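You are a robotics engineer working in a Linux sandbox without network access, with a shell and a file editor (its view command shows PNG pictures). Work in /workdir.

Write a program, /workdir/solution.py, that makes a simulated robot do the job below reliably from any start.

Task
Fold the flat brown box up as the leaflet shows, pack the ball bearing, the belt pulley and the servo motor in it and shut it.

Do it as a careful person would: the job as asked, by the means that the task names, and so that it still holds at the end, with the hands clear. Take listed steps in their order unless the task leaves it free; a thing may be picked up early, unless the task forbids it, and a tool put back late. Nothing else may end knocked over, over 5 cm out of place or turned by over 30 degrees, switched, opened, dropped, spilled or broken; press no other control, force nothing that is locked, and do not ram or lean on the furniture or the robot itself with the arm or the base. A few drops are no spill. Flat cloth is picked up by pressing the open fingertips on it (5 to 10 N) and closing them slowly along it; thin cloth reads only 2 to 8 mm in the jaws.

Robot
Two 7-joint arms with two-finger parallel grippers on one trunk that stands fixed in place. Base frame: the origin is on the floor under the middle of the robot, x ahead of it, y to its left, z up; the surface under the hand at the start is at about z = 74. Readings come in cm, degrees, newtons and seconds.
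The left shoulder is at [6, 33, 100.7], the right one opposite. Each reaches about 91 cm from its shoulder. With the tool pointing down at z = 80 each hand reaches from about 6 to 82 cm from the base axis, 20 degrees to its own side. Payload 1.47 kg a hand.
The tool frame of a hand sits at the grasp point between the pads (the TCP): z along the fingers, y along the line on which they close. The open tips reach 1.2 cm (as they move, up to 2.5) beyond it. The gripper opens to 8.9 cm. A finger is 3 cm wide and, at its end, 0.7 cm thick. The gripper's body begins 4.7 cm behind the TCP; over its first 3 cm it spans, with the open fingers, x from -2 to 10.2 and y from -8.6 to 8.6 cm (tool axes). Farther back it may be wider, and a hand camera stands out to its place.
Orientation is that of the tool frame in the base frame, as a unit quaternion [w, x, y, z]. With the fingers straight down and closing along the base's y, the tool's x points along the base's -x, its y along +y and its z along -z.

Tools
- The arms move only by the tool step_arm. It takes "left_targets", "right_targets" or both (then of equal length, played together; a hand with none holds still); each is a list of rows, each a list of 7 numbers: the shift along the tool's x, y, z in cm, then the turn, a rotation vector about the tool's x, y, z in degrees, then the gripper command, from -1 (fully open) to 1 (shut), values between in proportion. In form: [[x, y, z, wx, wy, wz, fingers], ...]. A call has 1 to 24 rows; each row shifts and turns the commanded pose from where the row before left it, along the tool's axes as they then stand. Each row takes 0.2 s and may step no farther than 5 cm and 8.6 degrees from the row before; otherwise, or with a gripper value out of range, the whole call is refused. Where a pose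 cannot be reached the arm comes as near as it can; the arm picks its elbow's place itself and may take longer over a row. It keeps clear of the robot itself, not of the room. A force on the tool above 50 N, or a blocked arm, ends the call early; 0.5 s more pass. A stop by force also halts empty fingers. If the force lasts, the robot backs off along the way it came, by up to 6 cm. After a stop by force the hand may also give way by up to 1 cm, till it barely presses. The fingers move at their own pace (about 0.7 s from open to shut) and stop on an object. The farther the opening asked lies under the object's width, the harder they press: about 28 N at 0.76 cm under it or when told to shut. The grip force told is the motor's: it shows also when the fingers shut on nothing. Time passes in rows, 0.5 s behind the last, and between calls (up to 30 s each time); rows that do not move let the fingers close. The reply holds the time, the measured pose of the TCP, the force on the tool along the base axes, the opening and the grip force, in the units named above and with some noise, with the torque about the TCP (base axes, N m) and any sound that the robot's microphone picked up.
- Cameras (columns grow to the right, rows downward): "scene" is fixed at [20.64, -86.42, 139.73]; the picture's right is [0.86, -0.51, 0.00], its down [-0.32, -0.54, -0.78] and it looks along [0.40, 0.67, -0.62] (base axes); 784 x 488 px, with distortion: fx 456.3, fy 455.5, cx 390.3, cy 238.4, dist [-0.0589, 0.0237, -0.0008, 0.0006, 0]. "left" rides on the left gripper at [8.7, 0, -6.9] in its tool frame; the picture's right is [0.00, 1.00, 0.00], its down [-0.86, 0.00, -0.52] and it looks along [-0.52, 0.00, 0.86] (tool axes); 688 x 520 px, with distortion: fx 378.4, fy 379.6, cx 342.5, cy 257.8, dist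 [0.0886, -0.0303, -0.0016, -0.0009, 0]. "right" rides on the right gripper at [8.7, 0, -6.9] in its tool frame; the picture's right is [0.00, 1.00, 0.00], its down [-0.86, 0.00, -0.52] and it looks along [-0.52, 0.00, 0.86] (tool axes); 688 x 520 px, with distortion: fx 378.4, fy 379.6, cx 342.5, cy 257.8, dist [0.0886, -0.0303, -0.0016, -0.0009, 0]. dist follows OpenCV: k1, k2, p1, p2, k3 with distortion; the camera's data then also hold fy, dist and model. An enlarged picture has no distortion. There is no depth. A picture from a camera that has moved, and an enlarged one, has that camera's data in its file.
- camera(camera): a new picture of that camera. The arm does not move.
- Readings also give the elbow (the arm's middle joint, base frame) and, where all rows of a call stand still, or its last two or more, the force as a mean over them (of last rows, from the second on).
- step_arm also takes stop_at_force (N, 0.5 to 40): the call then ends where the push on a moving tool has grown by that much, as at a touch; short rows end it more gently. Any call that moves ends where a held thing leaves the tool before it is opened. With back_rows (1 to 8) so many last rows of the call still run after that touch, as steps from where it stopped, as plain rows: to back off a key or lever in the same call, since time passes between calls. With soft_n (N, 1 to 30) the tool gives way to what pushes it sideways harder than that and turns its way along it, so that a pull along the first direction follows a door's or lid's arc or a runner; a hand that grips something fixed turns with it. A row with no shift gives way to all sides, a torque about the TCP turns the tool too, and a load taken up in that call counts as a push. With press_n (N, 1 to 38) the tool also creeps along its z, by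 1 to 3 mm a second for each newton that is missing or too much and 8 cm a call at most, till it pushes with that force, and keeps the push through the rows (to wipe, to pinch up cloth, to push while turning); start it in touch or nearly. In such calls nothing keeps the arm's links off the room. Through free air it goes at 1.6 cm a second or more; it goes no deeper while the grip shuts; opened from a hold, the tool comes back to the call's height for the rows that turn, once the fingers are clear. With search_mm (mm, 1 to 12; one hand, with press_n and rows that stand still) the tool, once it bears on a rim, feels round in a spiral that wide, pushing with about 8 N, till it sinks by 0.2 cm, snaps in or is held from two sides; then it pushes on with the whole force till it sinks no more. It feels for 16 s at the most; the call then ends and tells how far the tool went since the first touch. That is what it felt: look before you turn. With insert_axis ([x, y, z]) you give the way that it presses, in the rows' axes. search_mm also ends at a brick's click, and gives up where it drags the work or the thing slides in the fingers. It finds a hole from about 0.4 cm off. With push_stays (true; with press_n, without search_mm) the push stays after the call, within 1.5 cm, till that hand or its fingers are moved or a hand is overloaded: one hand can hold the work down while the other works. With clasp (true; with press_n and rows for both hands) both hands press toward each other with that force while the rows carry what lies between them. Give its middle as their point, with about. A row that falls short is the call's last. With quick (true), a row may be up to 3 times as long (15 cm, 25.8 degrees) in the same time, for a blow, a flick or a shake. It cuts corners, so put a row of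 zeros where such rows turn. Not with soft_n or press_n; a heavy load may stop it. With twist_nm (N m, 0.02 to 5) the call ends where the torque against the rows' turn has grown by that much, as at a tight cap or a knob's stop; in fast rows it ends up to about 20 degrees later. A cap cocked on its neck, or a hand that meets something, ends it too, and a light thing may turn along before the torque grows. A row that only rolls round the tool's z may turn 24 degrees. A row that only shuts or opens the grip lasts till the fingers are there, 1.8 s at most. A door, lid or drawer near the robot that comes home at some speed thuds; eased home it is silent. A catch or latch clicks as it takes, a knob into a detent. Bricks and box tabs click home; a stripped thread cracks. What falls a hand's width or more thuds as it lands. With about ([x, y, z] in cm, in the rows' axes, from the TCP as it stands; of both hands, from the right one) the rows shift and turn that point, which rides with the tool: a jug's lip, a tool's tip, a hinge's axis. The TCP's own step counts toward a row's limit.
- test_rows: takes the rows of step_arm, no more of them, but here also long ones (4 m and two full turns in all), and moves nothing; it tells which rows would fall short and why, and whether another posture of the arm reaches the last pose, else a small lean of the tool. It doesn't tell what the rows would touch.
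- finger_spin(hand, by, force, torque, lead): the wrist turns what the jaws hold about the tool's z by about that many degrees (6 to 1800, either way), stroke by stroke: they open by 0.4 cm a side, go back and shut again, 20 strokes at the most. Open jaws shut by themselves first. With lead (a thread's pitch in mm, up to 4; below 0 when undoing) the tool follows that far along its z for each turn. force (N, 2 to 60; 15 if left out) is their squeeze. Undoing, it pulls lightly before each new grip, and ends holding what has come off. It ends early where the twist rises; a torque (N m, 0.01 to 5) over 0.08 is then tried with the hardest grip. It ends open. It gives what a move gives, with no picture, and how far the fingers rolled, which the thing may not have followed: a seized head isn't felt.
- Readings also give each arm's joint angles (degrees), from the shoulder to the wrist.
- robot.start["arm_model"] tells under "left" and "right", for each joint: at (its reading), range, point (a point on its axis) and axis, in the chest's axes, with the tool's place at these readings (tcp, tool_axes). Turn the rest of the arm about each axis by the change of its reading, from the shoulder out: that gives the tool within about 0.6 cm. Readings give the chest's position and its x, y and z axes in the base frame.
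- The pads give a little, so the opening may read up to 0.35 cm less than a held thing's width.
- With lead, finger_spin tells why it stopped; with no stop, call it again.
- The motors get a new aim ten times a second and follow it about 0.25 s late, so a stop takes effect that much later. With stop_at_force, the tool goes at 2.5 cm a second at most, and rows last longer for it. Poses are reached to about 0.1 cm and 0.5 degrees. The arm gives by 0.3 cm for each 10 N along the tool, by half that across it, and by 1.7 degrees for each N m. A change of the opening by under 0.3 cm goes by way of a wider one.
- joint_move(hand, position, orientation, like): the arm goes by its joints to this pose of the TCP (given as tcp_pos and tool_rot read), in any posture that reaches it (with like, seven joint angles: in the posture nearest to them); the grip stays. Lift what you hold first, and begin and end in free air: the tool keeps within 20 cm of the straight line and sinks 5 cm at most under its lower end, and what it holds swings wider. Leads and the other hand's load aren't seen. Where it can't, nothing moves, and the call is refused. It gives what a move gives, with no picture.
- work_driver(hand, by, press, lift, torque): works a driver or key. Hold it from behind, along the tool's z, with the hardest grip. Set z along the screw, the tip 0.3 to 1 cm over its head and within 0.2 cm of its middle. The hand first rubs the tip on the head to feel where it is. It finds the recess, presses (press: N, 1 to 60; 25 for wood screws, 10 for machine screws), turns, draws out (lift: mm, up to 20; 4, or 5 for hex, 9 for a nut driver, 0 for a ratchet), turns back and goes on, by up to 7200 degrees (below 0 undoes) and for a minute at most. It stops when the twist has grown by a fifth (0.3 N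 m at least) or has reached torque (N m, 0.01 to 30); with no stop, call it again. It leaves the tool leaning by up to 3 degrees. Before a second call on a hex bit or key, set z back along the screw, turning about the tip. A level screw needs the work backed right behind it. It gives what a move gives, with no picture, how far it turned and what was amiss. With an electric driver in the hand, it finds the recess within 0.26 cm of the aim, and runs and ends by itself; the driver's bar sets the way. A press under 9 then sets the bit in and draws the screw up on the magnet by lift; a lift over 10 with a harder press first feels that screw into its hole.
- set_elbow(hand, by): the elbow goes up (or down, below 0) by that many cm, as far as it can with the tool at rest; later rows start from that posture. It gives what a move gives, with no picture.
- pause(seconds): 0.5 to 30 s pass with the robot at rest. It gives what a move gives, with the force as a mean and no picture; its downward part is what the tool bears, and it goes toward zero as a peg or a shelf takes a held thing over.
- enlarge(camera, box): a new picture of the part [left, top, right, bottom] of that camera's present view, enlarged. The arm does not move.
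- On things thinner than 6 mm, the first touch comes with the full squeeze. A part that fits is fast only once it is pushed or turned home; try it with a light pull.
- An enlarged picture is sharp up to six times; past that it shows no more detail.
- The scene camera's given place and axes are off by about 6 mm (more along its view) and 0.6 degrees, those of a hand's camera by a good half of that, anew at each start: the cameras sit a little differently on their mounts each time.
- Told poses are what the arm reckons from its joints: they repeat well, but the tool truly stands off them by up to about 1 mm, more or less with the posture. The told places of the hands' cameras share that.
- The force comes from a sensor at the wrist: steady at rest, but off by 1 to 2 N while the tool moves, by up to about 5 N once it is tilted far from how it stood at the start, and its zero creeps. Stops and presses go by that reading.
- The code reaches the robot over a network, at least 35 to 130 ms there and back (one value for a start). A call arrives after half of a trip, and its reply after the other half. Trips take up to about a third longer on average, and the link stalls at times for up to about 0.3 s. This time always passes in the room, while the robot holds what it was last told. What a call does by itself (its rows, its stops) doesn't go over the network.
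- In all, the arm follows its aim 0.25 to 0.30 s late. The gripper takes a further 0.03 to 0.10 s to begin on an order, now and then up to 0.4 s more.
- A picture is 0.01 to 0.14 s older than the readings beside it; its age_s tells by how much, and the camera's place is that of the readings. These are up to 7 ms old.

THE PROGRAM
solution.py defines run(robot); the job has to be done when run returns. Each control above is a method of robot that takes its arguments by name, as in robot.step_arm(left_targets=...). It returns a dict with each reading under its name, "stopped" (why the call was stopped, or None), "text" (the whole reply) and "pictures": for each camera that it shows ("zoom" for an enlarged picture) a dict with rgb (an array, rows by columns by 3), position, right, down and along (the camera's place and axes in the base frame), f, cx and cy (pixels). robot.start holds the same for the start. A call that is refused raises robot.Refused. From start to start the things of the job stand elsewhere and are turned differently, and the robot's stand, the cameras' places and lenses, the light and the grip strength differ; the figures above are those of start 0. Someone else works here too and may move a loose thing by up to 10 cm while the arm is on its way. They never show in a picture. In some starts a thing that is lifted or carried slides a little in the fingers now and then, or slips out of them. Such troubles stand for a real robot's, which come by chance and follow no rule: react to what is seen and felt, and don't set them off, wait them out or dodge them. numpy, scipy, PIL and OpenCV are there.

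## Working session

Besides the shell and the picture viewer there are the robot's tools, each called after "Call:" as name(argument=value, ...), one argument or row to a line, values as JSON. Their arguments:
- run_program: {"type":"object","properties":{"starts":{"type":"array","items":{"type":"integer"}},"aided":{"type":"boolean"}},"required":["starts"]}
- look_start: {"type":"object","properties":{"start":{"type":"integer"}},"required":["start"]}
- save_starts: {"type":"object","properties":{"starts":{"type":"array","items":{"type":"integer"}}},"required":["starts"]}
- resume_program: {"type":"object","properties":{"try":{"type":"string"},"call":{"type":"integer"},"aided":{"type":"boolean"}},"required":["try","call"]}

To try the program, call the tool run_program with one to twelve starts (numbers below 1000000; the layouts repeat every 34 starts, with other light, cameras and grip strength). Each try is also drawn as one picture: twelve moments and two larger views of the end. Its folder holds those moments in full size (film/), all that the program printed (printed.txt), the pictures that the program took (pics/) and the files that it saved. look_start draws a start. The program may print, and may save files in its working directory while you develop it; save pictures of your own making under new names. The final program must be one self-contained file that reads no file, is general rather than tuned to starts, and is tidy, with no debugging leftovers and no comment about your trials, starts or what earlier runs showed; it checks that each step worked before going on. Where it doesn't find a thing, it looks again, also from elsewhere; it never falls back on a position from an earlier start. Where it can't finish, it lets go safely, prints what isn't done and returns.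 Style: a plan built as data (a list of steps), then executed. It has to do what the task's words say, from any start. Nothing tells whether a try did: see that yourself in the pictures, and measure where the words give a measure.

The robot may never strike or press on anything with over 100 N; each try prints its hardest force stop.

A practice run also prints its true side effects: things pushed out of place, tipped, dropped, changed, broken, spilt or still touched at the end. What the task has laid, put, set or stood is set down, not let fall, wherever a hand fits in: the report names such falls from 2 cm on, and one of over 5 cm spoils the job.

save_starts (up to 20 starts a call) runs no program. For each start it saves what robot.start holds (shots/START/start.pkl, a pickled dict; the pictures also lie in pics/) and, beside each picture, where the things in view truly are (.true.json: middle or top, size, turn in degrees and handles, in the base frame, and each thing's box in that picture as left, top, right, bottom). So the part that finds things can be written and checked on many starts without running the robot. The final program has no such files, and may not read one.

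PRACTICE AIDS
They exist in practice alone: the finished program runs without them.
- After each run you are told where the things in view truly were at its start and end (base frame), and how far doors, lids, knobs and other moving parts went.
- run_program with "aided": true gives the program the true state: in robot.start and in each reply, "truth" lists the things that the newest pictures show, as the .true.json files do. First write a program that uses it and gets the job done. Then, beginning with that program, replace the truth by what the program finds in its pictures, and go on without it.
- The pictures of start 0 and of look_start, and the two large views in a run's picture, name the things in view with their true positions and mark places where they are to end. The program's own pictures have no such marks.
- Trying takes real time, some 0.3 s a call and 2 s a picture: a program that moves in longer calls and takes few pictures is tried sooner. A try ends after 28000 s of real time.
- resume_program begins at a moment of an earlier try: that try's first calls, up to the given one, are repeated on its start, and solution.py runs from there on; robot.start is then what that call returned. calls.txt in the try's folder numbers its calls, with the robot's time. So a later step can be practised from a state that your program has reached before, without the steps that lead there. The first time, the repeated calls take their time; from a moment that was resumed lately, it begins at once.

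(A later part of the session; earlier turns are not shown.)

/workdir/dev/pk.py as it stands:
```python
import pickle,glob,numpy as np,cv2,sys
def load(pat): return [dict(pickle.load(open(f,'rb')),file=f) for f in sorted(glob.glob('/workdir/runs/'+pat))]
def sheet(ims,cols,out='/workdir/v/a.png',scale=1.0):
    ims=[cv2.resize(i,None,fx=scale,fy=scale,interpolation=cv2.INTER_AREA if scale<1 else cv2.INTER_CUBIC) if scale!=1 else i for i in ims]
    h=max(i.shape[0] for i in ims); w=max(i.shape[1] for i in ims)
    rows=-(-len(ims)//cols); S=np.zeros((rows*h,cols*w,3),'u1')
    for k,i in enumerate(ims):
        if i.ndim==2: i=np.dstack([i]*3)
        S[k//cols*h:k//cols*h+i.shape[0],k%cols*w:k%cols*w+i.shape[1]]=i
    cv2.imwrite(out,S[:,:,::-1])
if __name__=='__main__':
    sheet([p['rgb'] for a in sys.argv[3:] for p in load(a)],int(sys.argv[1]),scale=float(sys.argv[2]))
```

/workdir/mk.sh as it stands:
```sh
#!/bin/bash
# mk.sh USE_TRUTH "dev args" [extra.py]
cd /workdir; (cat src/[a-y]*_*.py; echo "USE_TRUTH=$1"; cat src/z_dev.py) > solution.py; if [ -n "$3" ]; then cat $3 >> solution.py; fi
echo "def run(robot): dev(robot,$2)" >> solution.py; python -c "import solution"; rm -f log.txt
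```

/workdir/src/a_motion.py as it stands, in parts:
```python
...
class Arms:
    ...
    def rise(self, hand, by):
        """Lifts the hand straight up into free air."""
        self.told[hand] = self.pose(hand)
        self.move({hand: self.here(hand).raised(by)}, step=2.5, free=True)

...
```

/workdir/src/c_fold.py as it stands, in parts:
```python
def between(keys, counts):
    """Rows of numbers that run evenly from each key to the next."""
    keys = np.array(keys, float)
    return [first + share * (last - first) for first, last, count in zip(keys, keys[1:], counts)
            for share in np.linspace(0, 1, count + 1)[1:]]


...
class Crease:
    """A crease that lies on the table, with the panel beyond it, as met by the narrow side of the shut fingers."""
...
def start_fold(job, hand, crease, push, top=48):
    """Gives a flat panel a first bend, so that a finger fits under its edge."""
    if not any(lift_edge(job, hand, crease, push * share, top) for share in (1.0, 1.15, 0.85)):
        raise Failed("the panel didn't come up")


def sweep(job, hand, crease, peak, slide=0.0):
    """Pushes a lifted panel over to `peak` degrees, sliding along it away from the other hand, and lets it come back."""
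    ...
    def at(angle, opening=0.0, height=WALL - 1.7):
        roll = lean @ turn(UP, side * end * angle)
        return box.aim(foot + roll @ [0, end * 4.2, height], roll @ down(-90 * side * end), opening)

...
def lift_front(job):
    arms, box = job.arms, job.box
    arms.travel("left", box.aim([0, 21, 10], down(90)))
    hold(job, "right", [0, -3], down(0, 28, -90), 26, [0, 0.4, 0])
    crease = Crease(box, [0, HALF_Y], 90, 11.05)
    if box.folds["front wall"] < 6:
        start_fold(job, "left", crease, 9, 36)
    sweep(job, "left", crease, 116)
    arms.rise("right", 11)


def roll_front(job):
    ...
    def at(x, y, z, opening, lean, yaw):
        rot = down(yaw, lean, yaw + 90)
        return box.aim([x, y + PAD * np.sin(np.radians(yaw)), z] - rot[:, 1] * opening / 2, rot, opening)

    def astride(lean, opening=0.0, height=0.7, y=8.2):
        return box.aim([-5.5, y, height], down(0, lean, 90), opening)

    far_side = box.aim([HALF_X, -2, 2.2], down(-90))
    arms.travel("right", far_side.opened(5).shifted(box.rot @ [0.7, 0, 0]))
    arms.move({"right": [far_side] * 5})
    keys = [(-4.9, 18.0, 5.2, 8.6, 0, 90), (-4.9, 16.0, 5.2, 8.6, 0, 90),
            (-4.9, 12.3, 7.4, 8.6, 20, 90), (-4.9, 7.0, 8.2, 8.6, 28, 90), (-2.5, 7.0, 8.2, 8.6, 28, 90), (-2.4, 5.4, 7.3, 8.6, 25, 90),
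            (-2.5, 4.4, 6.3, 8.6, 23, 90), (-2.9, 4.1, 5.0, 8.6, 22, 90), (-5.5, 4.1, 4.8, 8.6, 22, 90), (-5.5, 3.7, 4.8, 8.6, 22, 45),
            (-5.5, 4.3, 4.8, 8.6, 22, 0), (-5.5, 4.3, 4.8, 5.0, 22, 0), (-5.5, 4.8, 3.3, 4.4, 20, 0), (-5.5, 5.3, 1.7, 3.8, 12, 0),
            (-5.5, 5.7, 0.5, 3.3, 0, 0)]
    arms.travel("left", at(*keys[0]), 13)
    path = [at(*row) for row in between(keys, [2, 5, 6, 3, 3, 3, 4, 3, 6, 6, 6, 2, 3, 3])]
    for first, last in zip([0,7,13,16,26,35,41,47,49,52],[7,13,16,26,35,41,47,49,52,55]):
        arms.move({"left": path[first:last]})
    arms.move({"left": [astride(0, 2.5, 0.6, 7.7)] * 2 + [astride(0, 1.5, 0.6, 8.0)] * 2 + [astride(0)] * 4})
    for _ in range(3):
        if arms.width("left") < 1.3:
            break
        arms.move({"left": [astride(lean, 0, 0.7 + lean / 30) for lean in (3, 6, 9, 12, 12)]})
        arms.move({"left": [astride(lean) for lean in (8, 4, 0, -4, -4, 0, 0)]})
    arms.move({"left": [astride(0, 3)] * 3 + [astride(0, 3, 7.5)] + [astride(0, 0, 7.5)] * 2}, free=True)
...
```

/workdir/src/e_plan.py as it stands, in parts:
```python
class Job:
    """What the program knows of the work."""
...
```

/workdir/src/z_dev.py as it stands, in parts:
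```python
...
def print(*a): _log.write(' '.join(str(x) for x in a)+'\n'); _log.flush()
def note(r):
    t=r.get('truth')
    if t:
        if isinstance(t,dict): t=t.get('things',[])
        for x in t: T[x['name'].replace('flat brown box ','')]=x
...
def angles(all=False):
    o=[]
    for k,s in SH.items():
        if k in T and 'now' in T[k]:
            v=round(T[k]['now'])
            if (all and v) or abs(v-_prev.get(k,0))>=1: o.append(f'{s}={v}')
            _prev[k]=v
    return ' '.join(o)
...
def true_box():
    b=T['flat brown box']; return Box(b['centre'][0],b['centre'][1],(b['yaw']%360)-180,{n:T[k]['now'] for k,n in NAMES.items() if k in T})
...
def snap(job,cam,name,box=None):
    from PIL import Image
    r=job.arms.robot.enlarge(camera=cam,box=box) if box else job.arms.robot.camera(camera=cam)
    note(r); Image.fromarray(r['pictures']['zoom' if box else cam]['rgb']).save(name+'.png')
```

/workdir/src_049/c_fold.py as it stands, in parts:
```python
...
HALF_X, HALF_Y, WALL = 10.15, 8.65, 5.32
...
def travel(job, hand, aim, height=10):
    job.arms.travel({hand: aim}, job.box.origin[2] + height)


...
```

```bash
cd /workdir; ./lg
```

```text
/workdir/runs/058_start12/
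== lift the front 316.7
  1 mv L[0.07 20.97 10.06] box[0.0 0.0 0.1]0/0 Sf=72 Sn=74 Eff=80 Efn=79 Ebf=80 Ebn=79
  4 touch R[-0.00 -3.06 0.49] box[0.0 0.1 0.1]0/0 
  5 press R[-0.02 -3.06 0.35]F[4.0 -2.4 24.7] 
 11 mv L[0.03 21.27 0.02]F[-0.0 5.3 0.8] 
 12 mv L[0.04 21.27 0.02]F[-1.6 9.4 2.8] 
 13 mv L[0.02 21.07 2.06]F[-0.3 8.4 0.4] box[0.0 0.0 0.1]0/0 FW=6 WT=5 IW=5
 14 mv L[0.05 20.28 4.21]F[-0.9 8.1 1.4] FW=11 WT=12 IW=11
 15 mv L[-0.04 18.64 6.19] FW=1 WT=-1 IW=-1
 17 mv L[0.01 22.05 3.01] R[-0.05 -3.06 0.34]F[2.5 -2.7 27.5] 
 21 touch L[-0.07 21.32 0.05] box[0.0 0.1 0.1]0/0 
 22 mv L[0.04 21.30 -0.01]F[-2.4 6.8 4.1] 
 23 mv L[0.03 21.30 -0.01]F[-1.2 9.3 3.2] box[0.0 0.0 0.1]0/0 
 24 mv L[0.04 21.09 1.92]F[0.1 8.8 0.1] FW=6 WT=5 IW=4
 25 mv L[0.05 20.33 4.04]F[-0.7 9.4 1.7] FW=10 WT=13 IW=12
 26 mv L[0.04 18.99 5.95]F[-1.2 6.5 1.5] FW=15 WT=24 IW=14
 27 mv L[0.02 22.39 0.28] FW=0 WT=6 IW=-1
 28 mv L[0.05 6.10 9.07] R[-0.05 -3.08 0.35]F[3.2 -1.9 24.6] FW=1 IW=-2
 29 mv L[0.01 13.68 16.52] box[-0.1 0.0 0.1]0/0 
 30 mv R[-0.78 -2.88 9.82] IW=-1
 32 jm L[-7.11 42.50 23.94] q[11,-17,0,130,0,66,10] w8.88 
 34 jm R[-1.33 -5.03 25.40] q[18,-18,-1,136,-9,44,22] w8.85 
== lift the front 388.0
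 36 mv L[-0.06 21.00 10.03] box[0.0 0.0 0.1]0/0 
 40 press R[-0.01 -3.04 0.34]F[2.9 -2.7 25.2] 
 45 touch L[0.00 21.28 0.07] FW=0
 46 mv L[0.03 21.25 0.01]F[-0.4 5.2 0.9] Eff=79
 47 mv L[0.03 21.24 0.01]F[-2.4 8.1 2.7] 
 48 mv L[0.04 20.84 2.09]F[-0.6 6.3 0.5] FW=5 WT=13 IW=4
 49 mv L[0.04 19.96 4.16]F[-0.7 5.6 0.4] FW=12 WT=19 IW=8
 50 mv L[0.04 18.66 5.91]F[-1.2 4.6 0.1] FW=19 WT=25 IW=12
 51 mv L[-0.05 22.33 0.36] FW=3 WT=8 IW=0
 52 mv L[0.07 6.23 9.04]F[0.2 3.7 0.6] Sf=69 Sn=70 Eff=114 Efn=116 FW=98 WT=26 IW=11
 53 mv L[0.08 13.67 16.50] R[-0.04 -3.05 0.34]F[1.6 -2.8 27.5] Eff=80 Efn=79 FW=47 WT=11 IW=1
 54 mv R[-0.73 -2.70 9.73] box[-0.1 0.0 0.1]0/0 
 56 jm L[-7.00 42.53 23.96] q[11,-17,0,130,0,67,10] w8.85 
 58 jm R[-1.27 -5.00 25.40] q[18,-19,-1,136,-9,44,22] w8.85 
== roll the front wall over the ears and lock it 438.8
 60 mv R[10.81 -2.08 10.01] w4.96 box[0.0 0.0 0.1]0/0 
 62 mv R[10.14 -1.94 2.35]F[0.1 0.2 2.1] w0.28/23N Sf=90 Eff=87 FW=45
 63 mv L[-9.17 19.52 12.87] w8.57 box[-0.1 0.0 0.1]0/0 Eff=86
 65 mv L[-8.89 13.76 5.93] q[37,15,11,130,-42,27,174] w8.57 Eff=88 FW=64 WT=12 IW=2
 66 mv L[-8.63 8.66 6.10]F[-0.6 4.2 -0.7] q[84,23,-31,125,-32,22,175] w8.51 R[10.13 -2.20 2.34]F[0.2 -3.0 3.6] w0.31/23N box[-0.1 -0.4 0.2]1/0 Sn=69 Eff=90 Efn=95 FW=90 WT=18 IW=5
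 67 mv L[-6.47 8.52 6.25]F[-4.6 4.0 1.0] q[84,26,-34,123,-26,21,168] w8.68/2N R[10.31 -2.28 2.32]F[2.9 -3.2 2.4] w0.31/23N box[0.1 -0.4 0.1]1/0 Sn=90 Efn=90 WT=20 IW=6
 68 mv L[-6.62 5.55 3.88]F[0.0 3.9 4.9] w8.76/3N box[0.0 -0.7 0.1]2/0 WT=79 IW=10
 69 mv L[-7.94 7.49 3.77]F[0.8 2.0 5.2] w8.76/3N R[10.02 -2.12 2.33]F[-1.4 -2.1 3.2] w0.36/23N box[-0.2 -0.5 0.1]2/0 Sf=89 Sn=89 WT=84 IW=6
 70 mv L[-5.42 8.13 3.39]F[-1.9 0.8 3.7] w8.71 box[0.0 -0.1 0.2]0/0 Sf=90 WT=89 IW=7
 71 mv L[-5.41 6.54 4.05]F[-0.6 2.1 2.3] w5.15 R[10.15 -2.01 2.32]F[2.0 -1.2 2.1] w0.31/22N box[0.0 -0.1 0.1]0/0 WT=90
 72 mv L[-5.38 6.65 3.33]F[-3.2 2.9 11.6] w4.76/7N Sn=90 WT=98 IW=21
 73 mv L[-5.24 6.93 1.81]F[0.6 1.1 6.6] w3.95/3N WT=97 IW=54
 74 mv L[-5.32 7.29 0.59]F[0.3 -0.5 1.9] w3.36/2N box[-0.1 0.1 0.1]0/0 IW=56
 75 mv L[-5.34 8.15 0.66] w1.99/20N R[10.09 -1.78 2.36]F[-0.2 1.9 3.6] w0.31/23N box[-0.1 0.3 0.2]0/0 Sn=89 FW=89 WT=79 IW=89
 76 mv L[-5.42 8.29 0.86]F[2.6 -3.3 -3.8] w1.48/26N R[10.05 -1.78 2.48]F[-2.4 2.5 7.2] w0.31/23N box[-0.1 0.2 0.4]0/1 Sn=88 FW=90 WT=69 IW=111 BW=-1
 77 mv L[-5.41 8.20 0.58]F[0.1 1.2 -1.6] w0.92/23N R[10.13 -2.07 2.32]F[-0.2 -0.6 3.8] w0.31/22N box[0.0 -0.1 0.2]0/0 Sn=89 WT=81 IW=100 BW=0 !heard: click, click
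 78 mv L[-5.42 8.23 7.45] box[0.0 -0.1 0.1]0/0 IW=98
 79 touch L[-5.41 8.18 5.68] box[-0.1 -0.1 0.1]0/0 
 80 mv L[-5.39 8.23 13.62] box[-0.1 -0.1 0.2]0/0 
 83 jm L[-6.88 42.42 23.96] q[10,-17,1,130,0,66,10] w8.88 
 85 jm R[-1.29 -4.98 25.38] q[19,-19,-2,136,-9,44,23] w8.85 
END Sf=90 Sn=89 Eff=90 Efn=90 Ebf=80 Ebn=79 FW=90 WT=81 IW=98 {'ball bearing': '[-2.7 33.6 0.9]', 'belt pulley': '[7.9 35.0 0.9]', 'servo motor': '[16.8 40.5 0.9]'}
```

```bash
cd /workdir; python - <<'E'
p='src/c_fold.py'; s=open(p).read()
a=s.index('    crease = Crease(box, [0, HALF_Y], 90, 11.05)'); b=s.index('    arms.rise("right", 11)\n')
s=s[:a]+'''    if box.folds["front wall"] + box.folds["wall top"] < 9:
        start_fold(job, "left", Crease(box, [0, HALF_Y + WALL], 90, 5.74), 10.5, 60)
    sweep(job, "left", Crease(box, [0, HALF_Y], 90, 11.05), 116)
'''+s[b:]
s=s.replace("(-5.5, 4.3, 4.8, 5.0, 22, 0), (-5.5, 4.8, 3.3, 4.4, 20, 0), (-5.5, 5.3, 1.7, 3.8, 12, 0),","(-5.5, 4.3, 4.8, 5.6, 22, 0), (-5.5, 4.8, 3.3, 5.0, 20, 0), (-5.5, 5.3, 1.7, 3.9, 12, 0),")
open(p,'w').write(s)
E
./mk.sh 1 "7,14,(51,-17)"
```

```text
(no output)
```

Call:
resume_program(
  try="057_start12",
  call=137,
  aided=true,
)

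```text
start 12: the program ran to its end; ended at 433 s after 58 calls; force stops 0; side effects: none; picture: runs/059_start12/film.png
truly, at the start (base frame, cm): flat brown box middle [61.0, -13.4, 74.1], turned -150.0 degrees; ball bearing middle [52.6, 11.0, 74.9], turned 67.0 degrees; flat brown box inside top [61.1, -13.5, 74.3], turned -150.0 degrees; belt pulley middle [58.7, 18.4, 74.9], turned -75.0 degrees; servo motor middle [75.7, 24.2, 74.9], turned 61.0 degrees; flat brown box right front ear middle [44.2, -10.2, 74.1], turned to -0.0 degrees (shut 90.0, open 0.0); flat brown box right side middle [49.9, -19.9, 74.1], turned to 0.0 degrees (shut 90.0, open 0.0); blue plug middle [67.6, 52.6, 74.7], turned -93.0 degrees; flat brown box right back ear middle [55.6, -29.6, 74.1], turned to 0.0 degrees (shut 90.0, open 0.0); flat brown box front wall middle [55.2, -3.6, 74.1], turned to -0.0 degrees (shut 90.0, open 0.0); flat brown box wall top middle [53.7, -1.1, 74.1], turned to -0.0 degrees (shut 90.0, open 0.0); flat brown box inner wall middle [52.2, 1.5, 74.1], turned to -0.0 degrees (shut 90.0, open 0.0); flat brown box back wall middle [66.7, -23.2, 74.1], turned to -0.0 degrees (shut 90.0, open 0.0); flat brown box left front ear middle [66.3, 2.8, 74.1], turned to -0.0 degrees (shut 90.0, open 0.0); flat brown box right lid wing middle [62.2, -38.7, 74.1], turned to 0.0 degrees (shut 90.0, open 0.0)
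truly, at the end (base frame, cm): flat brown box middle [51.0, -16.7, 74.2], turned -180.0 degrees; ball bearing middle [48.1, 17.0, 74.9], turned 67.0 degrees; flat brown box inside top [51.0, -16.9, 74.3], turned -180.0 degrees; belt pulley middle [58.7, 18.4, 74.9], turned -75.0 degrees; servo motor middle [67.6, 23.9, 74.9], turned 61.0 degrees; flat brown box right back ear middle [42.8, -25.6, 77.5], turned to 78.8 degrees (shut 90.0, open 0.0); flat brown box inner wall middle [50.9, -7.1, 80.5], turned to 36.2 degrees (shut 90.0, open 0.0); flat brown box left back ear middle [59.2, -25.6, 77.6], turned to 79.5 degrees (shut 90.0, open 0.0); flat brown box right side middle [40.0, -16.7, 76.7], turned to 73.5 degrees (shut 90.0, open 0.0); flat brown box back wall middle [51.0, -28.0, 74.2], turned to -0.0 degrees (shut 90.0, open 0.0); flat brown box left side middle [61.9, -16.7, 76.7], turned to 72.0 degrees (shut 90.0, open 0.0); flat brown box right front ear middle [42.8, -7.9, 77.5], turned to 79.4 degrees (shut 90.0, open 0.0); flat brown box wall top middle [50.9, -4.9, 78.6], turned to 56.5 degrees (shut 90.0, open 0.0); flat brown box left front ear middle [59.2, -7.9, 77.6], turned to 79.6 degrees (shut 90.0, open 0.0); flat brown box front wall middle [50.9, -6.4, 76.2], turned to 51.4 degrees (shut 90.0, open 0.0); flat brown box lid middle [51.0, -38.8, 74.1], turned to 0.0 degrees (shut 90.0, open 0.0)
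truly, parts that move: flat brown box right front ear turns from 90 (shut) to 0 (open) degrees: -0 at the start, -0 to 100.4 on the way, 79.4 at the end; flat brown box right side turns from 90 (shut) to 0 (open) degrees: 0 at the start, 0 to 90 on the way, 73.5 at the end; flat brown box right back ear turns from 90 (shut) to 0 (open) degrees: 0 at the start, 0 to 79.2 on the way, 78.8 at the end; flat brown box front wall turns from 90 (shut) to 0 (open) degrees: -0 at the start, -0 to 90.5 on the way, 51.4 at the end; flat brown box wall top turns from 90 (shut) to 0 (open) degrees: -0 at the start, -0 to 97.9 on the way, 56.5 at the end; flat brown box inner wall turns from 90 (shut) to 0 (open) degrees: -0 at the start, -0 to 63.5 on the way, 36.2 at the end; flat brown box back wall turns from 90 (shut) to 0 (open) degrees: -0 at the start, -0 to 0.1 on the way, -0 at the end; flat brown box left front ear turns from 90 (shut) to 0 (open) degrees: -0 at the start, -0 to 101.3 on the way, 79.6 at the end
```

```bash
cd /workdir; ./lg | grep -v ' jm '
```

```text
/workdir/runs/059_start12/
== lift the front 316.7
  1 mv L[0.07 20.96 9.99] box[0.0 0.0 0.1]0/0 Sf=72 Sn=74 Eff=80 Efn=79 Ebf=80 Ebn=79
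  4 touch R[-0.05 -3.04 0.51] box[0.0 0.1 0.1]0/0 
  5 press R[-0.01 -3.02 0.36]F[3.5 -2.8 25.2] 
 11 mv L[0.07 21.31 -0.00]F[-1.4 6.0 2.2] 
 12 mv L[0.08 21.31 -0.00]F[-2.6 9.8 3.8] 
 13 mv L[0.05 21.23 0.81]F[0.1 9.2 -0.3] box[0.0 0.0 0.1]0/0 FW=3 WT=2 IW=1
 14 mv L[0.10 21.05 1.81]F[-1.7 12.6 0.8] FW=4 WT=6 IW=6
 15 mv L[0.11 20.71 2.78]F[-1.8 13.8 2.7] WT=11 IW=10
 16 mv L[0.15 19.75 3.89]F[-1.9 10.8 4.0] FW=0 WT=27 IW=17
 17 mv L[0.18 18.46 4.55]F[0.7 5.8 2.8] WT=44 IW=18
 18 mv L[-0.00 22.39 0.33] WT=18 IW=5
 19 mv L[0.01 6.02 9.23]F[0.7 1.0 2.2] Sf=71 Sn=72 Eff=101 Efn=100 FW=90 WT=37 IW=13
 20 mv L[0.10 13.55 16.47] Eff=80 Efn=79 FW=43 WT=19 IW=6
 21 mv R[-0.87 -2.77 9.79] box[-0.1 0.0 0.1]0/0 
== roll the front wall over the ears and lock it 370.8
 27 mv R[10.85 -1.94 10.00] w4.96 box[0.0 0.0 0.1]0/0 
 29 mv R[10.23 -1.95 2.28]F[0.5 0.1 2.3] w0.28/23N box[0.1 -0.1 0.1]0/0 Sf=90 Eff=86 FW=41
 32 mv L[-8.93 13.78 5.94] q[36,15,11,130,-42,27,173] w8.60 box[0.0 -0.1 0.1]0/0 Eff=88 FW=58 WT=20
 33 mv L[-8.69 8.61 6.24]F[0.2 1.7 -0.3] q[82,22,-30,126,-33,22,175] w8.60 box[0.0 -0.2 0.1]0/0 Sn=71 Eff=90 Efn=95 FW=90 WT=22
 34 mv L[-6.36 8.55 6.20]F[-2.5 1.7 1.5] q[82,25,-33,123,-27,20,168] w8.65/1N box[0.2 -0.2 0.1]0/0 Sn=89 Efn=90 WT=25 IW=7
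 35 mv L[-6.55 5.78 3.96]F[-0.5 5.1 8.3] w8.76/5N R[10.33 -2.29 2.28]F[2.4 -4.1 2.0] w0.31/23N box[0.2 -0.6 0.1]1/0 Sn=90 WT=77 IW=12
 36 mv L[-7.92 7.61 3.77]F[1.9 1.5 5.9] w8.79/4N R[10.03 -1.94 2.25]F[-3.3 -1.5 4.5] w0.31/23N box[-0.2 -0.3 0.1]2/0 Sf=89 Sn=89 WT=81 IW=11
 37 mv L[-5.45 8.24 3.49]F[-2.2 1.0 4.2] w8.71 R[10.25 -1.97 2.26]F[0.0 -1.3 3.2] w0.31/23N box[0.1 -0.2 0.1]0/0 Sf=90 WT=84
 38 mv L[-5.42 6.86 3.95]F[-0.5 0.9 3.0] w5.71/1N WT=86
 39 mv L[-5.42 6.67 3.24]F[-1.6 -3.4 9.2] w5.32/5N Sn=90 WT=98 IW=18
 40 mv L[-5.35 6.94 2.24]F[-3.8 1.0 13.3] w4.31/8N box[0.1 -0.1 0.1]0/0 IW=59
 41 mv L[-5.36 7.01 1.83]F[-3.6 2.8 18.7] w4.23/17N FW=89 IW=61
 42 mv L[-5.32 7.42 1.83]F[0.0 -6.6 12.7] w4.23/16N R[10.10 -1.78 2.27]F[-0.8 1.9 2.7] w0.31/23N box[0.0 0.2 0.1]-1/0 WT=97 IW=63
 43 mv L[-5.31 7.46 2.23]F[-0.6 -6.1 12.3] w4.31/18N box[0.0 0.3 0.1]-1/0 
 44 mv L[-5.29 7.55 1.83]F[-0.4 -4.8 12.5] w4.23/19N 
 45 mv L[-5.29 7.48 2.21]F[-1.2 -5.8 11.3] w4.31/20N 
 46 mv L[-5.32 7.57 1.84]F[-1.8 -2.6 14.3] w4.23/19N 
 47 mv L[-5.28 7.48 2.21]F[-1.2 -5.1 12.4] w4.31/20N 
 48 mv L[-5.27 7.56 1.85]F[0.3 -5.0 12.7] w4.23/19N WT=96 IW=64
 49 mv L[-5.34 8.02 6.93]F[0.2 -0.8 7.2] w3.11 box[0.0 -0.2 0.1]0/0 Sn=75 Eff=88 Efn=86 FW=60 WT=58 IW=40 Wf=1 STOP row 5 (left hand): the held thing left the tool
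 50 mv L[-5.62 8.51 6.87] Sn=74 Eff=87 Efn=81 FW=55 WT=60 IW=38
 51 touch L[-5.56 8.31 6.85] box[0.1 -0.2 0.2]0/0 Eff=88 Efn=84 FW=57
 52 mv L[-5.61 8.50 14.74] Eff=87 Efn=79 FW=52 WT=57 IW=36
 53 mv R[10.32 -2.29 11.38] w3.00 box[0.0 -0.2 0.2]0/0 Sf=72 Eff=80 FW=51 WT=56
FAILED 8 roll the front wall over the ears and lock it it didn't work out
END Sf=72 Sn=74 Eff=80 Efn=79 Ebf=80 Ebn=79 FW=51 WT=56 IW=36 Wf=1 {'ball bearing': '[-2.9 33.7 0.9]', 'belt pulley': '[7.7 35.1 0.9]', 'servo motor': '[16.6 40.6 0.9]'}
```

```bash
cd /workdir; sed -n 174,182p runs/059_start12/calls.txt; cat > dev/x.py <<'E'
def dev(robot,*a):
    global JOB
    note(robot.start); job=JOB=Job(robot); job.box=true_box()
    snap(job,'left','l'); snap(job,'right','r'); snap(job,'scene','s'); snap(job,'left','lz',[200,200,490,420])
    print(angles(True)); print(robot.start['text'])
E
./mk.sh 1 "0" dev/x.py
```

```text
174 398.3 s step_arm
175 400.1 s step_arm
176 401.1 s step_arm
177 402.3 s step_arm
178 403.5 s step_arm
179 405.7 s step_arm
180 407.3 s step_arm
181 409.9 s step_arm
182 411.5 s step_arm
```

Call:
resume_program(
  try="059_start12",
  call=178,
  aided=true,
)

```text
start 12: the program ran to its end; ended at 404 s after 4 calls; force stops 0; side effects: spares box front is still touched; spares box inner is still touched; spares box left side is still touched; picture: runs/060_start12/film.png
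truly, at the start (base frame, cm): flat brown box middle [61.0, -13.4, 74.1], turned -150.0 degrees; ball bearing middle [52.6, 11.0, 74.9], turned 67.0 degrees; flat brown box inside top [61.1, -13.5, 74.3], turned -150.0 degrees; belt pulley middle [58.7, 18.4, 74.9], turned -75.0 degrees; servo motor middle [75.7, 24.2, 74.9], turned 61.0 degrees; flat brown box right front ear middle [44.2, -10.2, 74.1], turned to -0.0 degrees (shut 90.0, open 0.0); flat brown box right side middle [49.9, -19.9, 74.1], turned to 0.0 degrees (shut 90.0, open 0.0); blue plug middle [67.6, 52.6, 74.7], turned -93.0 degrees; flat brown box right back ear middle [55.6, -29.6, 74.1], turned to 0.0 degrees (shut 90.0, open 0.0); flat brown box front wall middle [55.2, -3.6, 74.1], turned to -0.0 degrees (shut 90.0, open 0.0); flat brown box wall top middle [53.7, -1.1, 74.1], turned to -0.0 degrees (shut 90.0, open 0.0); flat brown box inner wall middle [52.2, 1.5, 74.1], turned to -0.0 degrees (shut 90.0, open 0.0); flat brown box back wall middle [66.7, -23.2, 74.1], turned to -0.0 degrees (shut 90.0, open 0.0); flat brown box left front ear middle [66.3, 2.8, 74.1], turned to -0.0 degrees (shut 90.0, open 0.0); flat brown box right lid wing middle [62.2, -38.7, 74.1], turned to 0.0 degrees (shut 90.0, open 0.0)
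truly, at the end (base frame, cm): flat brown box middle [51.1, -16.6, 74.1], turned -180.0 degrees; ball bearing middle [48.1, 17.0, 74.9], turned 67.0 degrees; flat brown box inside top [51.1, -16.8, 74.3], turned -180.0 degrees; flat brown box left side middle [61.2, -16.6, 76.8], turned to 90.0 degrees (shut 90.0, open 0.0); flat brown box inner wall middle [51.1, -9.5, 76.9], turned to 61.7 degrees (shut 90.0, open 0.0); flat brown box wall top middle [51.1, -8.2, 79.4], turned to 97.4 degrees (shut 90.0, open 0.0); flat brown box front wall middle [51.1, -7.9, 76.8], turned to 89.2 degrees (shut 90.0, open 0.0); flat brown box left back ear middle [58.3, -25.5, 76.8], turned to 79.6 degrees (shut 90.0, open 0.0); flat brown box right side middle [40.9, -16.6, 76.8], turned to 90.0 degrees (shut 90.0, open 0.0); flat brown box left front ear middle [58.3, -8.3, 76.8], turned to 89.6 degrees (shut 90.0, open 0.0); flat brown box back wall middle [51.1, -27.9, 74.2], turned to 0.0 degrees (shut 90.0, open 0.0); flat brown box right back ear middle [43.8, -25.5, 76.8], turned to 79.0 degrees (shut 90.0, open 0.0); flat brown box left lid wing middle [62.9, -39.1, 74.2], turned to 0.0 degrees (shut 90.0, open 0.0); flat brown box lid middle [51.1, -38.7, 74.2], turned to -0.0 degrees (shut 90.0, open 0.0); flat brown box right lid wing middle [39.3, -39.1, 74.2], turned to 0.1 degrees (shut 90.0, open 0.0); flat brown box lid flap middle [51.1, -49.1, 74.2], turned to 0.0 degrees (shut 90.0, open 0.0)
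truly, parts that move: flat brown box right front ear turns from 90 (shut) to 0 (open) degrees: -0 at the start, -0 to 100.4 on the way, 89.6 at the end; flat brown box right side turns from 90 (shut) to 0 (open) degrees: 0 at the start, 0 to 90 on the way, 90 at the end; flat brown box right back ear turns from 90 (shut) to 0 (open) degrees: 0 at the start, 0 to 79.2 on the way, 79 at the end; flat brown box front wall turns from 90 (shut) to 0 (open) degrees: -0 at the start, -0 to 90.5 on the way, 89.2 at the end; flat brown box wall top turns from 90 (shut) to 0 (open) degrees: -0 at the start, -0 to 97.9 on the way, 97.4 at the end; flat brown box inner wall turns from 90 (shut) to 0 (open) degrees: -0 at the start, -0 to 61.7 on the way, 61.7 at the end; flat brown box back wall turns from 90 (shut) to 0 (open) degrees: -0 at the start, -0 to 0.1 on the way, 0 at the end; flat brown box left front ear turns from 90 (shut) to 0 (open) degrees: -0 at the start, -0 to 101.3 on the way, 89.6 at the end
```

```bash
cd /workdir; d=$(ls -d runs/*/ | tail -1); head -12 $d/log.txt; python - <<E
import sys; sys.path.insert(0,'dev')
from pk import *
sheet([cv2.imread('$d'+n+'.png')[:,:,::-1] for n in ('l','r','s','lz')],2)
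E
```

```text
Sf=90 Sn=90 Eff=90 Efn=90 Ebf=80 Ebn=79 FW=89 WT=97 IW=62
time: 403.5
left_tcp_pos: [45.62, -9.47, 78.19]
left_tool_rot: [0.002, 1.0, 0.0, 0.002]
left_wrist_force: [-3.6, 2.8, 18.7]
left_wrist_torque: [0.31, 0.19, 0.08]
left_width: 4.23
left_finger_force: 16.4
left_joint angles: [20.7, 39.1, 30.6, 100.1, -25.8, 47.7, 63.4]
left_elbow: [25.6, 22.7, 120.59]
right_tcp_pos: [61.2, -18.47, 78.72]
right_tool_rot: [-0.001, 0.708, -0.706, -0.001]
```

View /workdir/v/a.png

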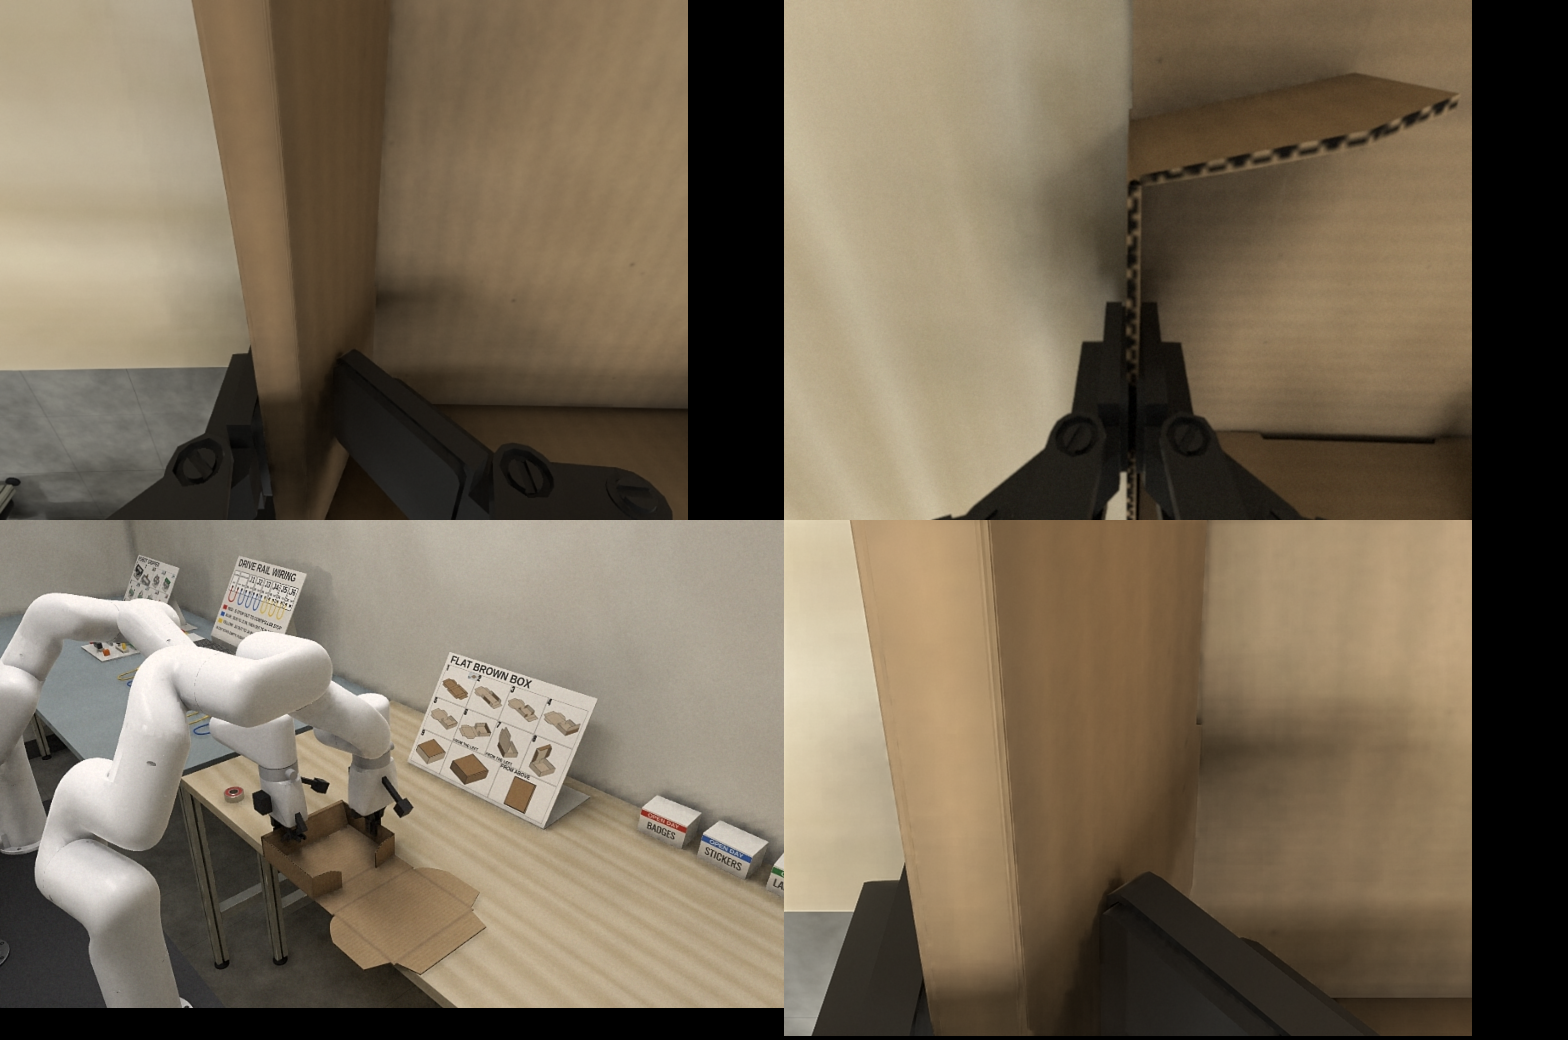

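```bash
cd /workdir; python - <<'E'
p='src/c_fold.py'; s=open(p).read()
a=s.index('(-5.5, 4.1, 4.8, 8.6, 22, 90)'); b=s.index('    arms.travel("left", at(*keys[0]), 13)')
s=s[:a]+'''(-5.5, 4.0, 4.8, 8.6, 22, 90), (-5.5, 3.6, 4.8, 8.6, 24, 45),
            (-5.5, 3.9, 4.8, 8.6, 25, 0), (-5.5, 4.6, 4.5, 5.1, 30, 0), (-5.5, 5.1, 3.9, 4.4, 28, 0), (-5.5, 5.4, 2.7, 3.8, 20, 0),
            (-5.5, 5.6, 1.6, 3.5, 10, 0), (-5.5, 5.8, 0.5, 3.3, 0, 0)]
'''+s[b:]
s=s.replace("between(keys, [2, 5, 6, 3, 3, 3, 4, 3, 6, 6, 6, 2, 3, 3])","between(keys, [2, 5, 6, 3, 3, 3, 4, 3, 6, 6, 7, 2, 2, 2, 2])")
s=s.replace("zip([0,7,13,16,26,35,41,47,49,52],[7,13,16,26,35,41,47,49,52,55])","zip([0,16,26,35,41,48,50,52,54],[16,26,35,41,48,50,52,54,56])")
open(p,'w').write(s)
E
./mk.sh 1 "7,8,(51,-17)"
```

```text
(no output)
```

Call:
resume_program(
  try="057_start12",
  call=137,
  aided=true,
)

```text
start 12: the program ran to its end; ended at 429 s after 52 calls; force stops 0; side effects: none; picture: runs/061_start12/film.png
truly, at the start (base frame, cm): flat brown box middle [61.0, -13.4, 74.1], turned -150.0 degrees; ball bearing middle [52.6, 11.0, 74.9], turned 67.0 degrees; flat brown box inside top [61.1, -13.5, 74.3], turned -150.0 degrees; belt pulley middle [58.7, 18.4, 74.9], turned -75.0 degrees; servo motor middle [75.7, 24.2, 74.9], turned 61.0 degrees; flat brown box right front ear middle [44.2, -10.2, 74.1], turned to -0.0 degrees (shut 90.0, open 0.0); flat brown box right side middle [49.9, -19.9, 74.1], turned to 0.0 degrees (shut 90.0, open 0.0); blue plug middle [67.6, 52.6, 74.7], turned -93.0 degrees; flat brown box right back ear middle [55.6, -29.6, 74.1], turned to 0.0 degrees (shut 90.0, open 0.0); flat brown box front wall middle [55.2, -3.6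, 74.1], turned to -0.0 degrees (shut 90.0, open 0.0); flat brown box wall top middle [53.7, -1.1, 74.1], turned to -0.0 degrees (shut 90.0, open 0.0); flat brown box inner wall middle [52.2, 1.5, 74.1], turned to -0.0 degrees (shut 90.0, open 0.0); flat brown box back wall middle [66.7, -23.2, 74.1], turned to -0.0 degrees (shut 90.0, open 0.0); flat brown box left front ear middle [66.3, 2.8, 74.1], turned to -0.0 degrees (shut 90.0, open 0.0); flat brown box right lid wing middle [62.2, -38.7, 74.1], turned to 0.0 degrees (shut 90.0, open 0.0)
truly, at the end (base frame, cm): flat brown box middle [51.0, -16.7, 74.2], turned -180.0 degrees; ball bearing middle [48.1, 17.0, 74.9], turned 67.0 degrees; flat brown box inside top [51.0, -16.9, 74.3], turned -180.0 degrees; belt pulley middle [58.7, 18.4, 74.9], turned -75.0 degrees; servo motor middle [67.6, 23.9, 74.9], turned 61.0 degrees; flat brown box right back ear middle [43.7, -25.6, 76.9], turned to 78.9 degrees (shut 90.0, open 0.0); flat brown box wall top middle [50.9, -8.3, 79.5], turned to 81.1 degrees (shut 90.0, open 0.0); flat brown box right side middle [40.8, -16.8, 76.8], turned to 88.9 degrees (shut 90.0, open 0.0); flat brown box left back ear middle [58.3, -25.5, 76.8], turned to 79.5 degrees (shut 90.0, open 0.0); flat brown box inner wall middle [50.9, -8.7, 76.9], turned to 98.1 degrees (shut 90.0, open 0.0); flat brown box left side middle [61.1, -16.6, 76.8], turned to 89.5 degrees (shut 90.0, open 0.0); flat brown box back wall middle [51.0, -28.0, 74.2], turned to -0.2 degrees (shut 90.0, open 0.0); flat brown box front wall middle [50.9, -8.0, 76.8], turned to 89.5 degrees (shut 90.0, open 0.0); flat brown box left front ear middle [58.1, -8.3, 76.8], turned to 89.6 degrees (shut 90.0, open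 0.0); flat brown box lid middle [51.1, -38.8, 74.1], turned to 0.2 degrees (shut 90.0, open 0.0); flat brown box right lid wing middle [39.4, -39.2, 74.2], turned to 0.1 degrees (shut 90.0, open 0.0)
truly, parts that move: flat brown box right front ear turns from 90 (shut) to 0 (open) degrees: -0 at the start, -0 to 101.3 on the way, 89.6 at the end; flat brown box right side turns from 90 (shut) to 0 (open) degrees: 0 at the start, 0 to 90 on the way, 88.9 at the end; flat brown box right back ear turns from 90 (shut) to 0 (open) degrees: 0 at the start, 0 to 79.2 on the way, 78.9 at the end; flat brown box front wall turns from 90 (shut) to 0 (open) degrees: -0 at the start, -0 to 91 on the way, 89.5 at the end; flat brown box wall top turns from 90 (shut) to 0 (open) degrees: -0 at the start, -0 to 97.3 on the way, 81.1 at the end; flat brown box inner wall turns from 90 (shut) to 0 (open) degrees: -0 at the start, -0 to 110.5 on the way, 98.1 at the end; flat brown box back wall turns from 90 (shut) to 0 (open) degrees: -0 at the start, -1.7 to 0.1 on the way, -0.2 at the end; flat brown box left front ear turns from 90 (shut) to 0 (open) degrees: -0 at the start, -0 to 102.2 on the way, 89.6 at the end
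```

```bash
cd /workdir; ./lg | grep -v ' jm ' | tail -22; ./mk.sh 1 "8,8,(51,-17)"; tail -3 runs/059_start12/calls.txt
```

```text
 18 mv L[-0.02 22.35 0.33] box[0.0 0.0 0.1]0/0 WT=17 IW=6
 19 mv L[0.06 5.95 9.17]F[-0.1 1.0 1.7] box[0.0 -0.1 0.1]0/0 Sf=71 Sn=72 Eff=102 Efn=101 FW=91 WT=35 IW=15
 20 mv L[0.05 13.58 16.51] Eff=80 Efn=79 FW=43 WT=18 IW=7
 21 mv R[-0.80 -2.88 9.80] box[-0.1 -0.1 0.1]0/0 
== roll the front wall over the ears and lock it 369.6
 27 mv R[10.84 -2.00 10.09] w4.96 box[0.0 0.0 0.1]0/0 
 29 mv R[10.23 -2.04 2.32]F[-0.5 0.6 2.1] w0.28/23N box[0.1 0.0 0.2]0/0 Sf=90 Eff=86 FW=42
 30 mv L[-9.36 19.46 12.99] w8.60 box[0.0 0.0 0.1]0/0 
 32 mv L[-6.34 8.43 6.25]F[-2.4 1.5 1.5] q[83,26,-33,122,-26,21,168] w8.65 R[10.26 -2.13 2.30]F[2.2 -1.7 2.4] w0.28/23N box[0.1 -0.1 0.1]0/0 Sn=90 Eff=90 Efn=90 FW=90 WT=24 IW=9
 33 mv L[-6.47 5.74 4.00]F[0.2 5.3 6.9] w8.76/5N R[10.31 -2.38 2.30]F[2.3 -4.4 2.4] w0.31/23N box[0.1 -0.5 0.1]1/0 WT=74 IW=15
 34 mv L[-7.90 7.40 3.67]F[1.5 1.7 5.2] w8.79/3N R[9.97 -2.00 2.31]F[-3.8 -1.3 4.7] w0.31/23N box[-0.3 -0.3 0.1]2/0 Sf=89 Sn=89 WT=80 IW=13
 35 mv L[-5.51 7.71 3.25]F[-1.6 1.6 3.6] w8.68 R[10.17 -2.05 2.29]F[0.0 -1.5 3.2] w0.31/23N box[0.0 -0.2 0.1]1/0 Sf=90 WT=84
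 36 mv L[-5.43 6.70 3.56]F[-1.6 0.8 4.9] w5.29/2N Sn=90 WT=94 IW=15
 37 mv L[-5.42 6.70 3.49]F[-1.9 0.2 8.5] w4.65/3N WT=97 IW=19
 38 mv L[-5.26 6.87 2.85]F[-0.2 0.1 2.1] w4.17/1N box[0.0 -0.1 0.2]1/0 WT=94 IW=29 STOP row 2 (left hand): the held thing left the tool
 39 mv L[-5.50 7.20 1.47]F[0.9 -2.1 2.5] w3.61/2N box[-0.1 0.0 0.1]0/0 FW=88 WT=97 IW=49
 40 mv L[-5.50 7.40 0.76]F[0.1 0.2 5.1] w3.36/1N box[0.0 0.0 0.1]0/0 FW=89 IW=58
 41 mv L[-5.47 8.15 0.65]F[1.5 -2.2 1.6] w1.71/20N R[10.12 -1.92 2.29]F[-1.3 3.0 0.1] w0.31/23N box[0.0 0.2 0.2]0/0 Sn=88 WT=75 IW=96
 42 mv L[-5.55 8.39 0.78]F[4.3 -4.7 -2.4] w1.40/26N R[10.05 -1.76 2.60]F[-4.1 4.4 4.8] w0.31/23N box[-0.1 0.3 0.5]0/2 FW=90 WT=70 IW=110 BW=-2
 43 mv L[-5.53 8.23 0.54] w0.95/24N box[0.0 -0.1 0.2]0/0 Sn=89 WT=81 IW=100 BW=0 !heard: click, click
 44 mv L[-5.60 8.23 7.42] IW=98
END Sf=90 Sn=89 Eff=90 Efn=90 Ebf=80 Ebn=79 FW=90 WT=81 IW=98 {'ball bearing': '[-2.9 33.7 0.9]', 'belt pulley': '[7.7 35.1 0.9]', 'servo motor': '[16.6 40.6 0.9]'}
193 430.4 s step_arm
194 433.0 s joint_move
195 433.0 s camera
```

```bash
cd /workdir; ./mk.sh 1 "8,14,(51,-17)"
```

```text
(no output)
```

Call:
resume_program(
  try="059_start12",
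  call=195,
  aided=true,
)

```text
start 12: the program ran to its end; ended at 488 s after 26 calls; force stops 0; side effects: none; picture: runs/062_start12/film.png
truly, at the start (base frame, cm): flat brown box middle [61.0, -13.4, 74.1], turned -150.0 degrees; ball bearing middle [52.6, 11.0, 74.9], turned 67.0 degrees; flat brown box inside top [61.1, -13.5, 74.3], turned -150.0 degrees; belt pulley middle [58.7, 18.4, 74.9], turned -75.0 degrees; servo motor middle [75.7, 24.2, 74.9], turned 61.0 degrees; flat brown box right front ear middle [44.2, -10.2, 74.1], turned to -0.0 degrees (shut 90.0, open 0.0); flat brown box right side middle [49.9, -19.9, 74.1], turned to 0.0 degrees (shut 90.0, open 0.0); blue plug middle [67.6, 52.6, 74.7], turned -93.0 degrees; flat brown box right back ear middle [55.6, -29.6, 74.1], turned to 0.0 degrees (shut 90.0, open 0.0); flat brown box front wall middle [55.2, -3.6, 74.1], turned to -0.0 degrees (shut 90.0, open 0.0); flat brown box wall top middle [53.7, -1.1, 74.1], turned to -0.0 degrees (shut 90.0, open 0.0); flat brown box inner wall middle [52.2, 1.5, 74.1], turned to -0.0 degrees (shut 90.0, open 0.0); flat brown box back wall middle [66.7, -23.2, 74.1], turned to -0.0 degrees (shut 90.0, open 0.0); flat brown box left front ear middle [66.3, 2.8, 74.1], turned to -0.0 degrees (shut 90.0, open 0.0); flat brown box right lid wing middle [62.2, -38.7, 74.1], turned to 0.0 degrees (shut 90.0, open 0.0)
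truly, at the end (base frame, cm): flat brown box middle [50.7, -16.6, 74.2], turned -180.0 degrees; ball bearing middle [48.1, 17.0, 74.9], turned 67.0 degrees; flat brown box inside top [50.7, -16.8, 74.3], turned -180.0 degrees; belt pulley middle [58.7, 18.4, 74.9], turned -75.0 degrees; servo motor middle [67.6, 23.9, 74.9], turned 61.0 degrees; flat brown box right back ear middle [42.7, -25.5, 77.5], turned to 78.7 degrees (shut 90.0, open 0.0); flat brown box inner wall middle [50.7, -7.1, 80.1], turned to 60.8 degrees (shut 90.0, open 0.0); flat brown box left back ear middle [58.8, -25.5, 77.5], turned to 79.5 degrees (shut 90.0, open 0.0); flat brown box right side middle [39.9, -16.6, 76.7], turned to 74.8 degrees (shut 90.0, open 0.0); flat brown box back wall middle [50.7, -28.0, 74.1], turned to -0.0 degrees (shut 90.0, open 0.0); flat brown box left side middle [61.6, -16.6, 76.7], turned to 74.7 degrees (shut 90.0, open 0.0); flat brown box right front ear middle [42.7, -7.9, 77.5], turned to 80.9 degrees (shut 90.0, open 0.0); flat brown box wall top middle [50.7, -4.7, 78.6], turned to 43.1 degrees (shut 90.0, open 0.0); flat brown box left front ear middle [58.8, -7.8, 77.5], turned to 80.9 degrees (shut 90.0, open 0.0); flat brown box front wall middle [50.7, -6.3, 76.2], turned to 51.3 degrees (shut 90.0, open 0.0); flat brown box lid middle [50.7, -38.8, 74.1], turned to 0.0 degrees (shut 90.0, open 0.0)
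truly, parts that move: flat brown box right front ear turns from 90 (shut) to 0 (open) degrees: -0 at the start, -0 to 106 on the way, 80.9 at the end; flat brown box right side turns from 90 (shut) to 0 (open) degrees: 0 at the start, 0 to 92.2 on the way, 74.8 at the end; flat brown box right back ear turns from 90 (shut) to 0 (open) degrees: 0 at the start, 0 to 79 on the way, 78.7 at the end; flat brown box front wall turns from 90 (shut) to 0 (open) degrees: -0 at the start, -0 to 90.3 on the way, 51.3 at the end; flat brown box wall top turns from 90 (shut) to 0 (open) degrees: -0 at the start, -0 to 97.5 on the way, 43.1 at the end; flat brown box inner wall turns from 90 (shut) to 0 (open) degrees: -0 at the start, -0 to 110.6 on the way, 60.8 at the end; flat brown box back wall turns from 90 (shut) to 0 (open) degrees: -0 at the start, -0.3 to -0 on the way, -0 at the end; flat brown box left front ear turns from 90 (shut) to 0 (open) degrees: -0 at the start, -0 to 102.1 on the way, 80.9 at the end
```

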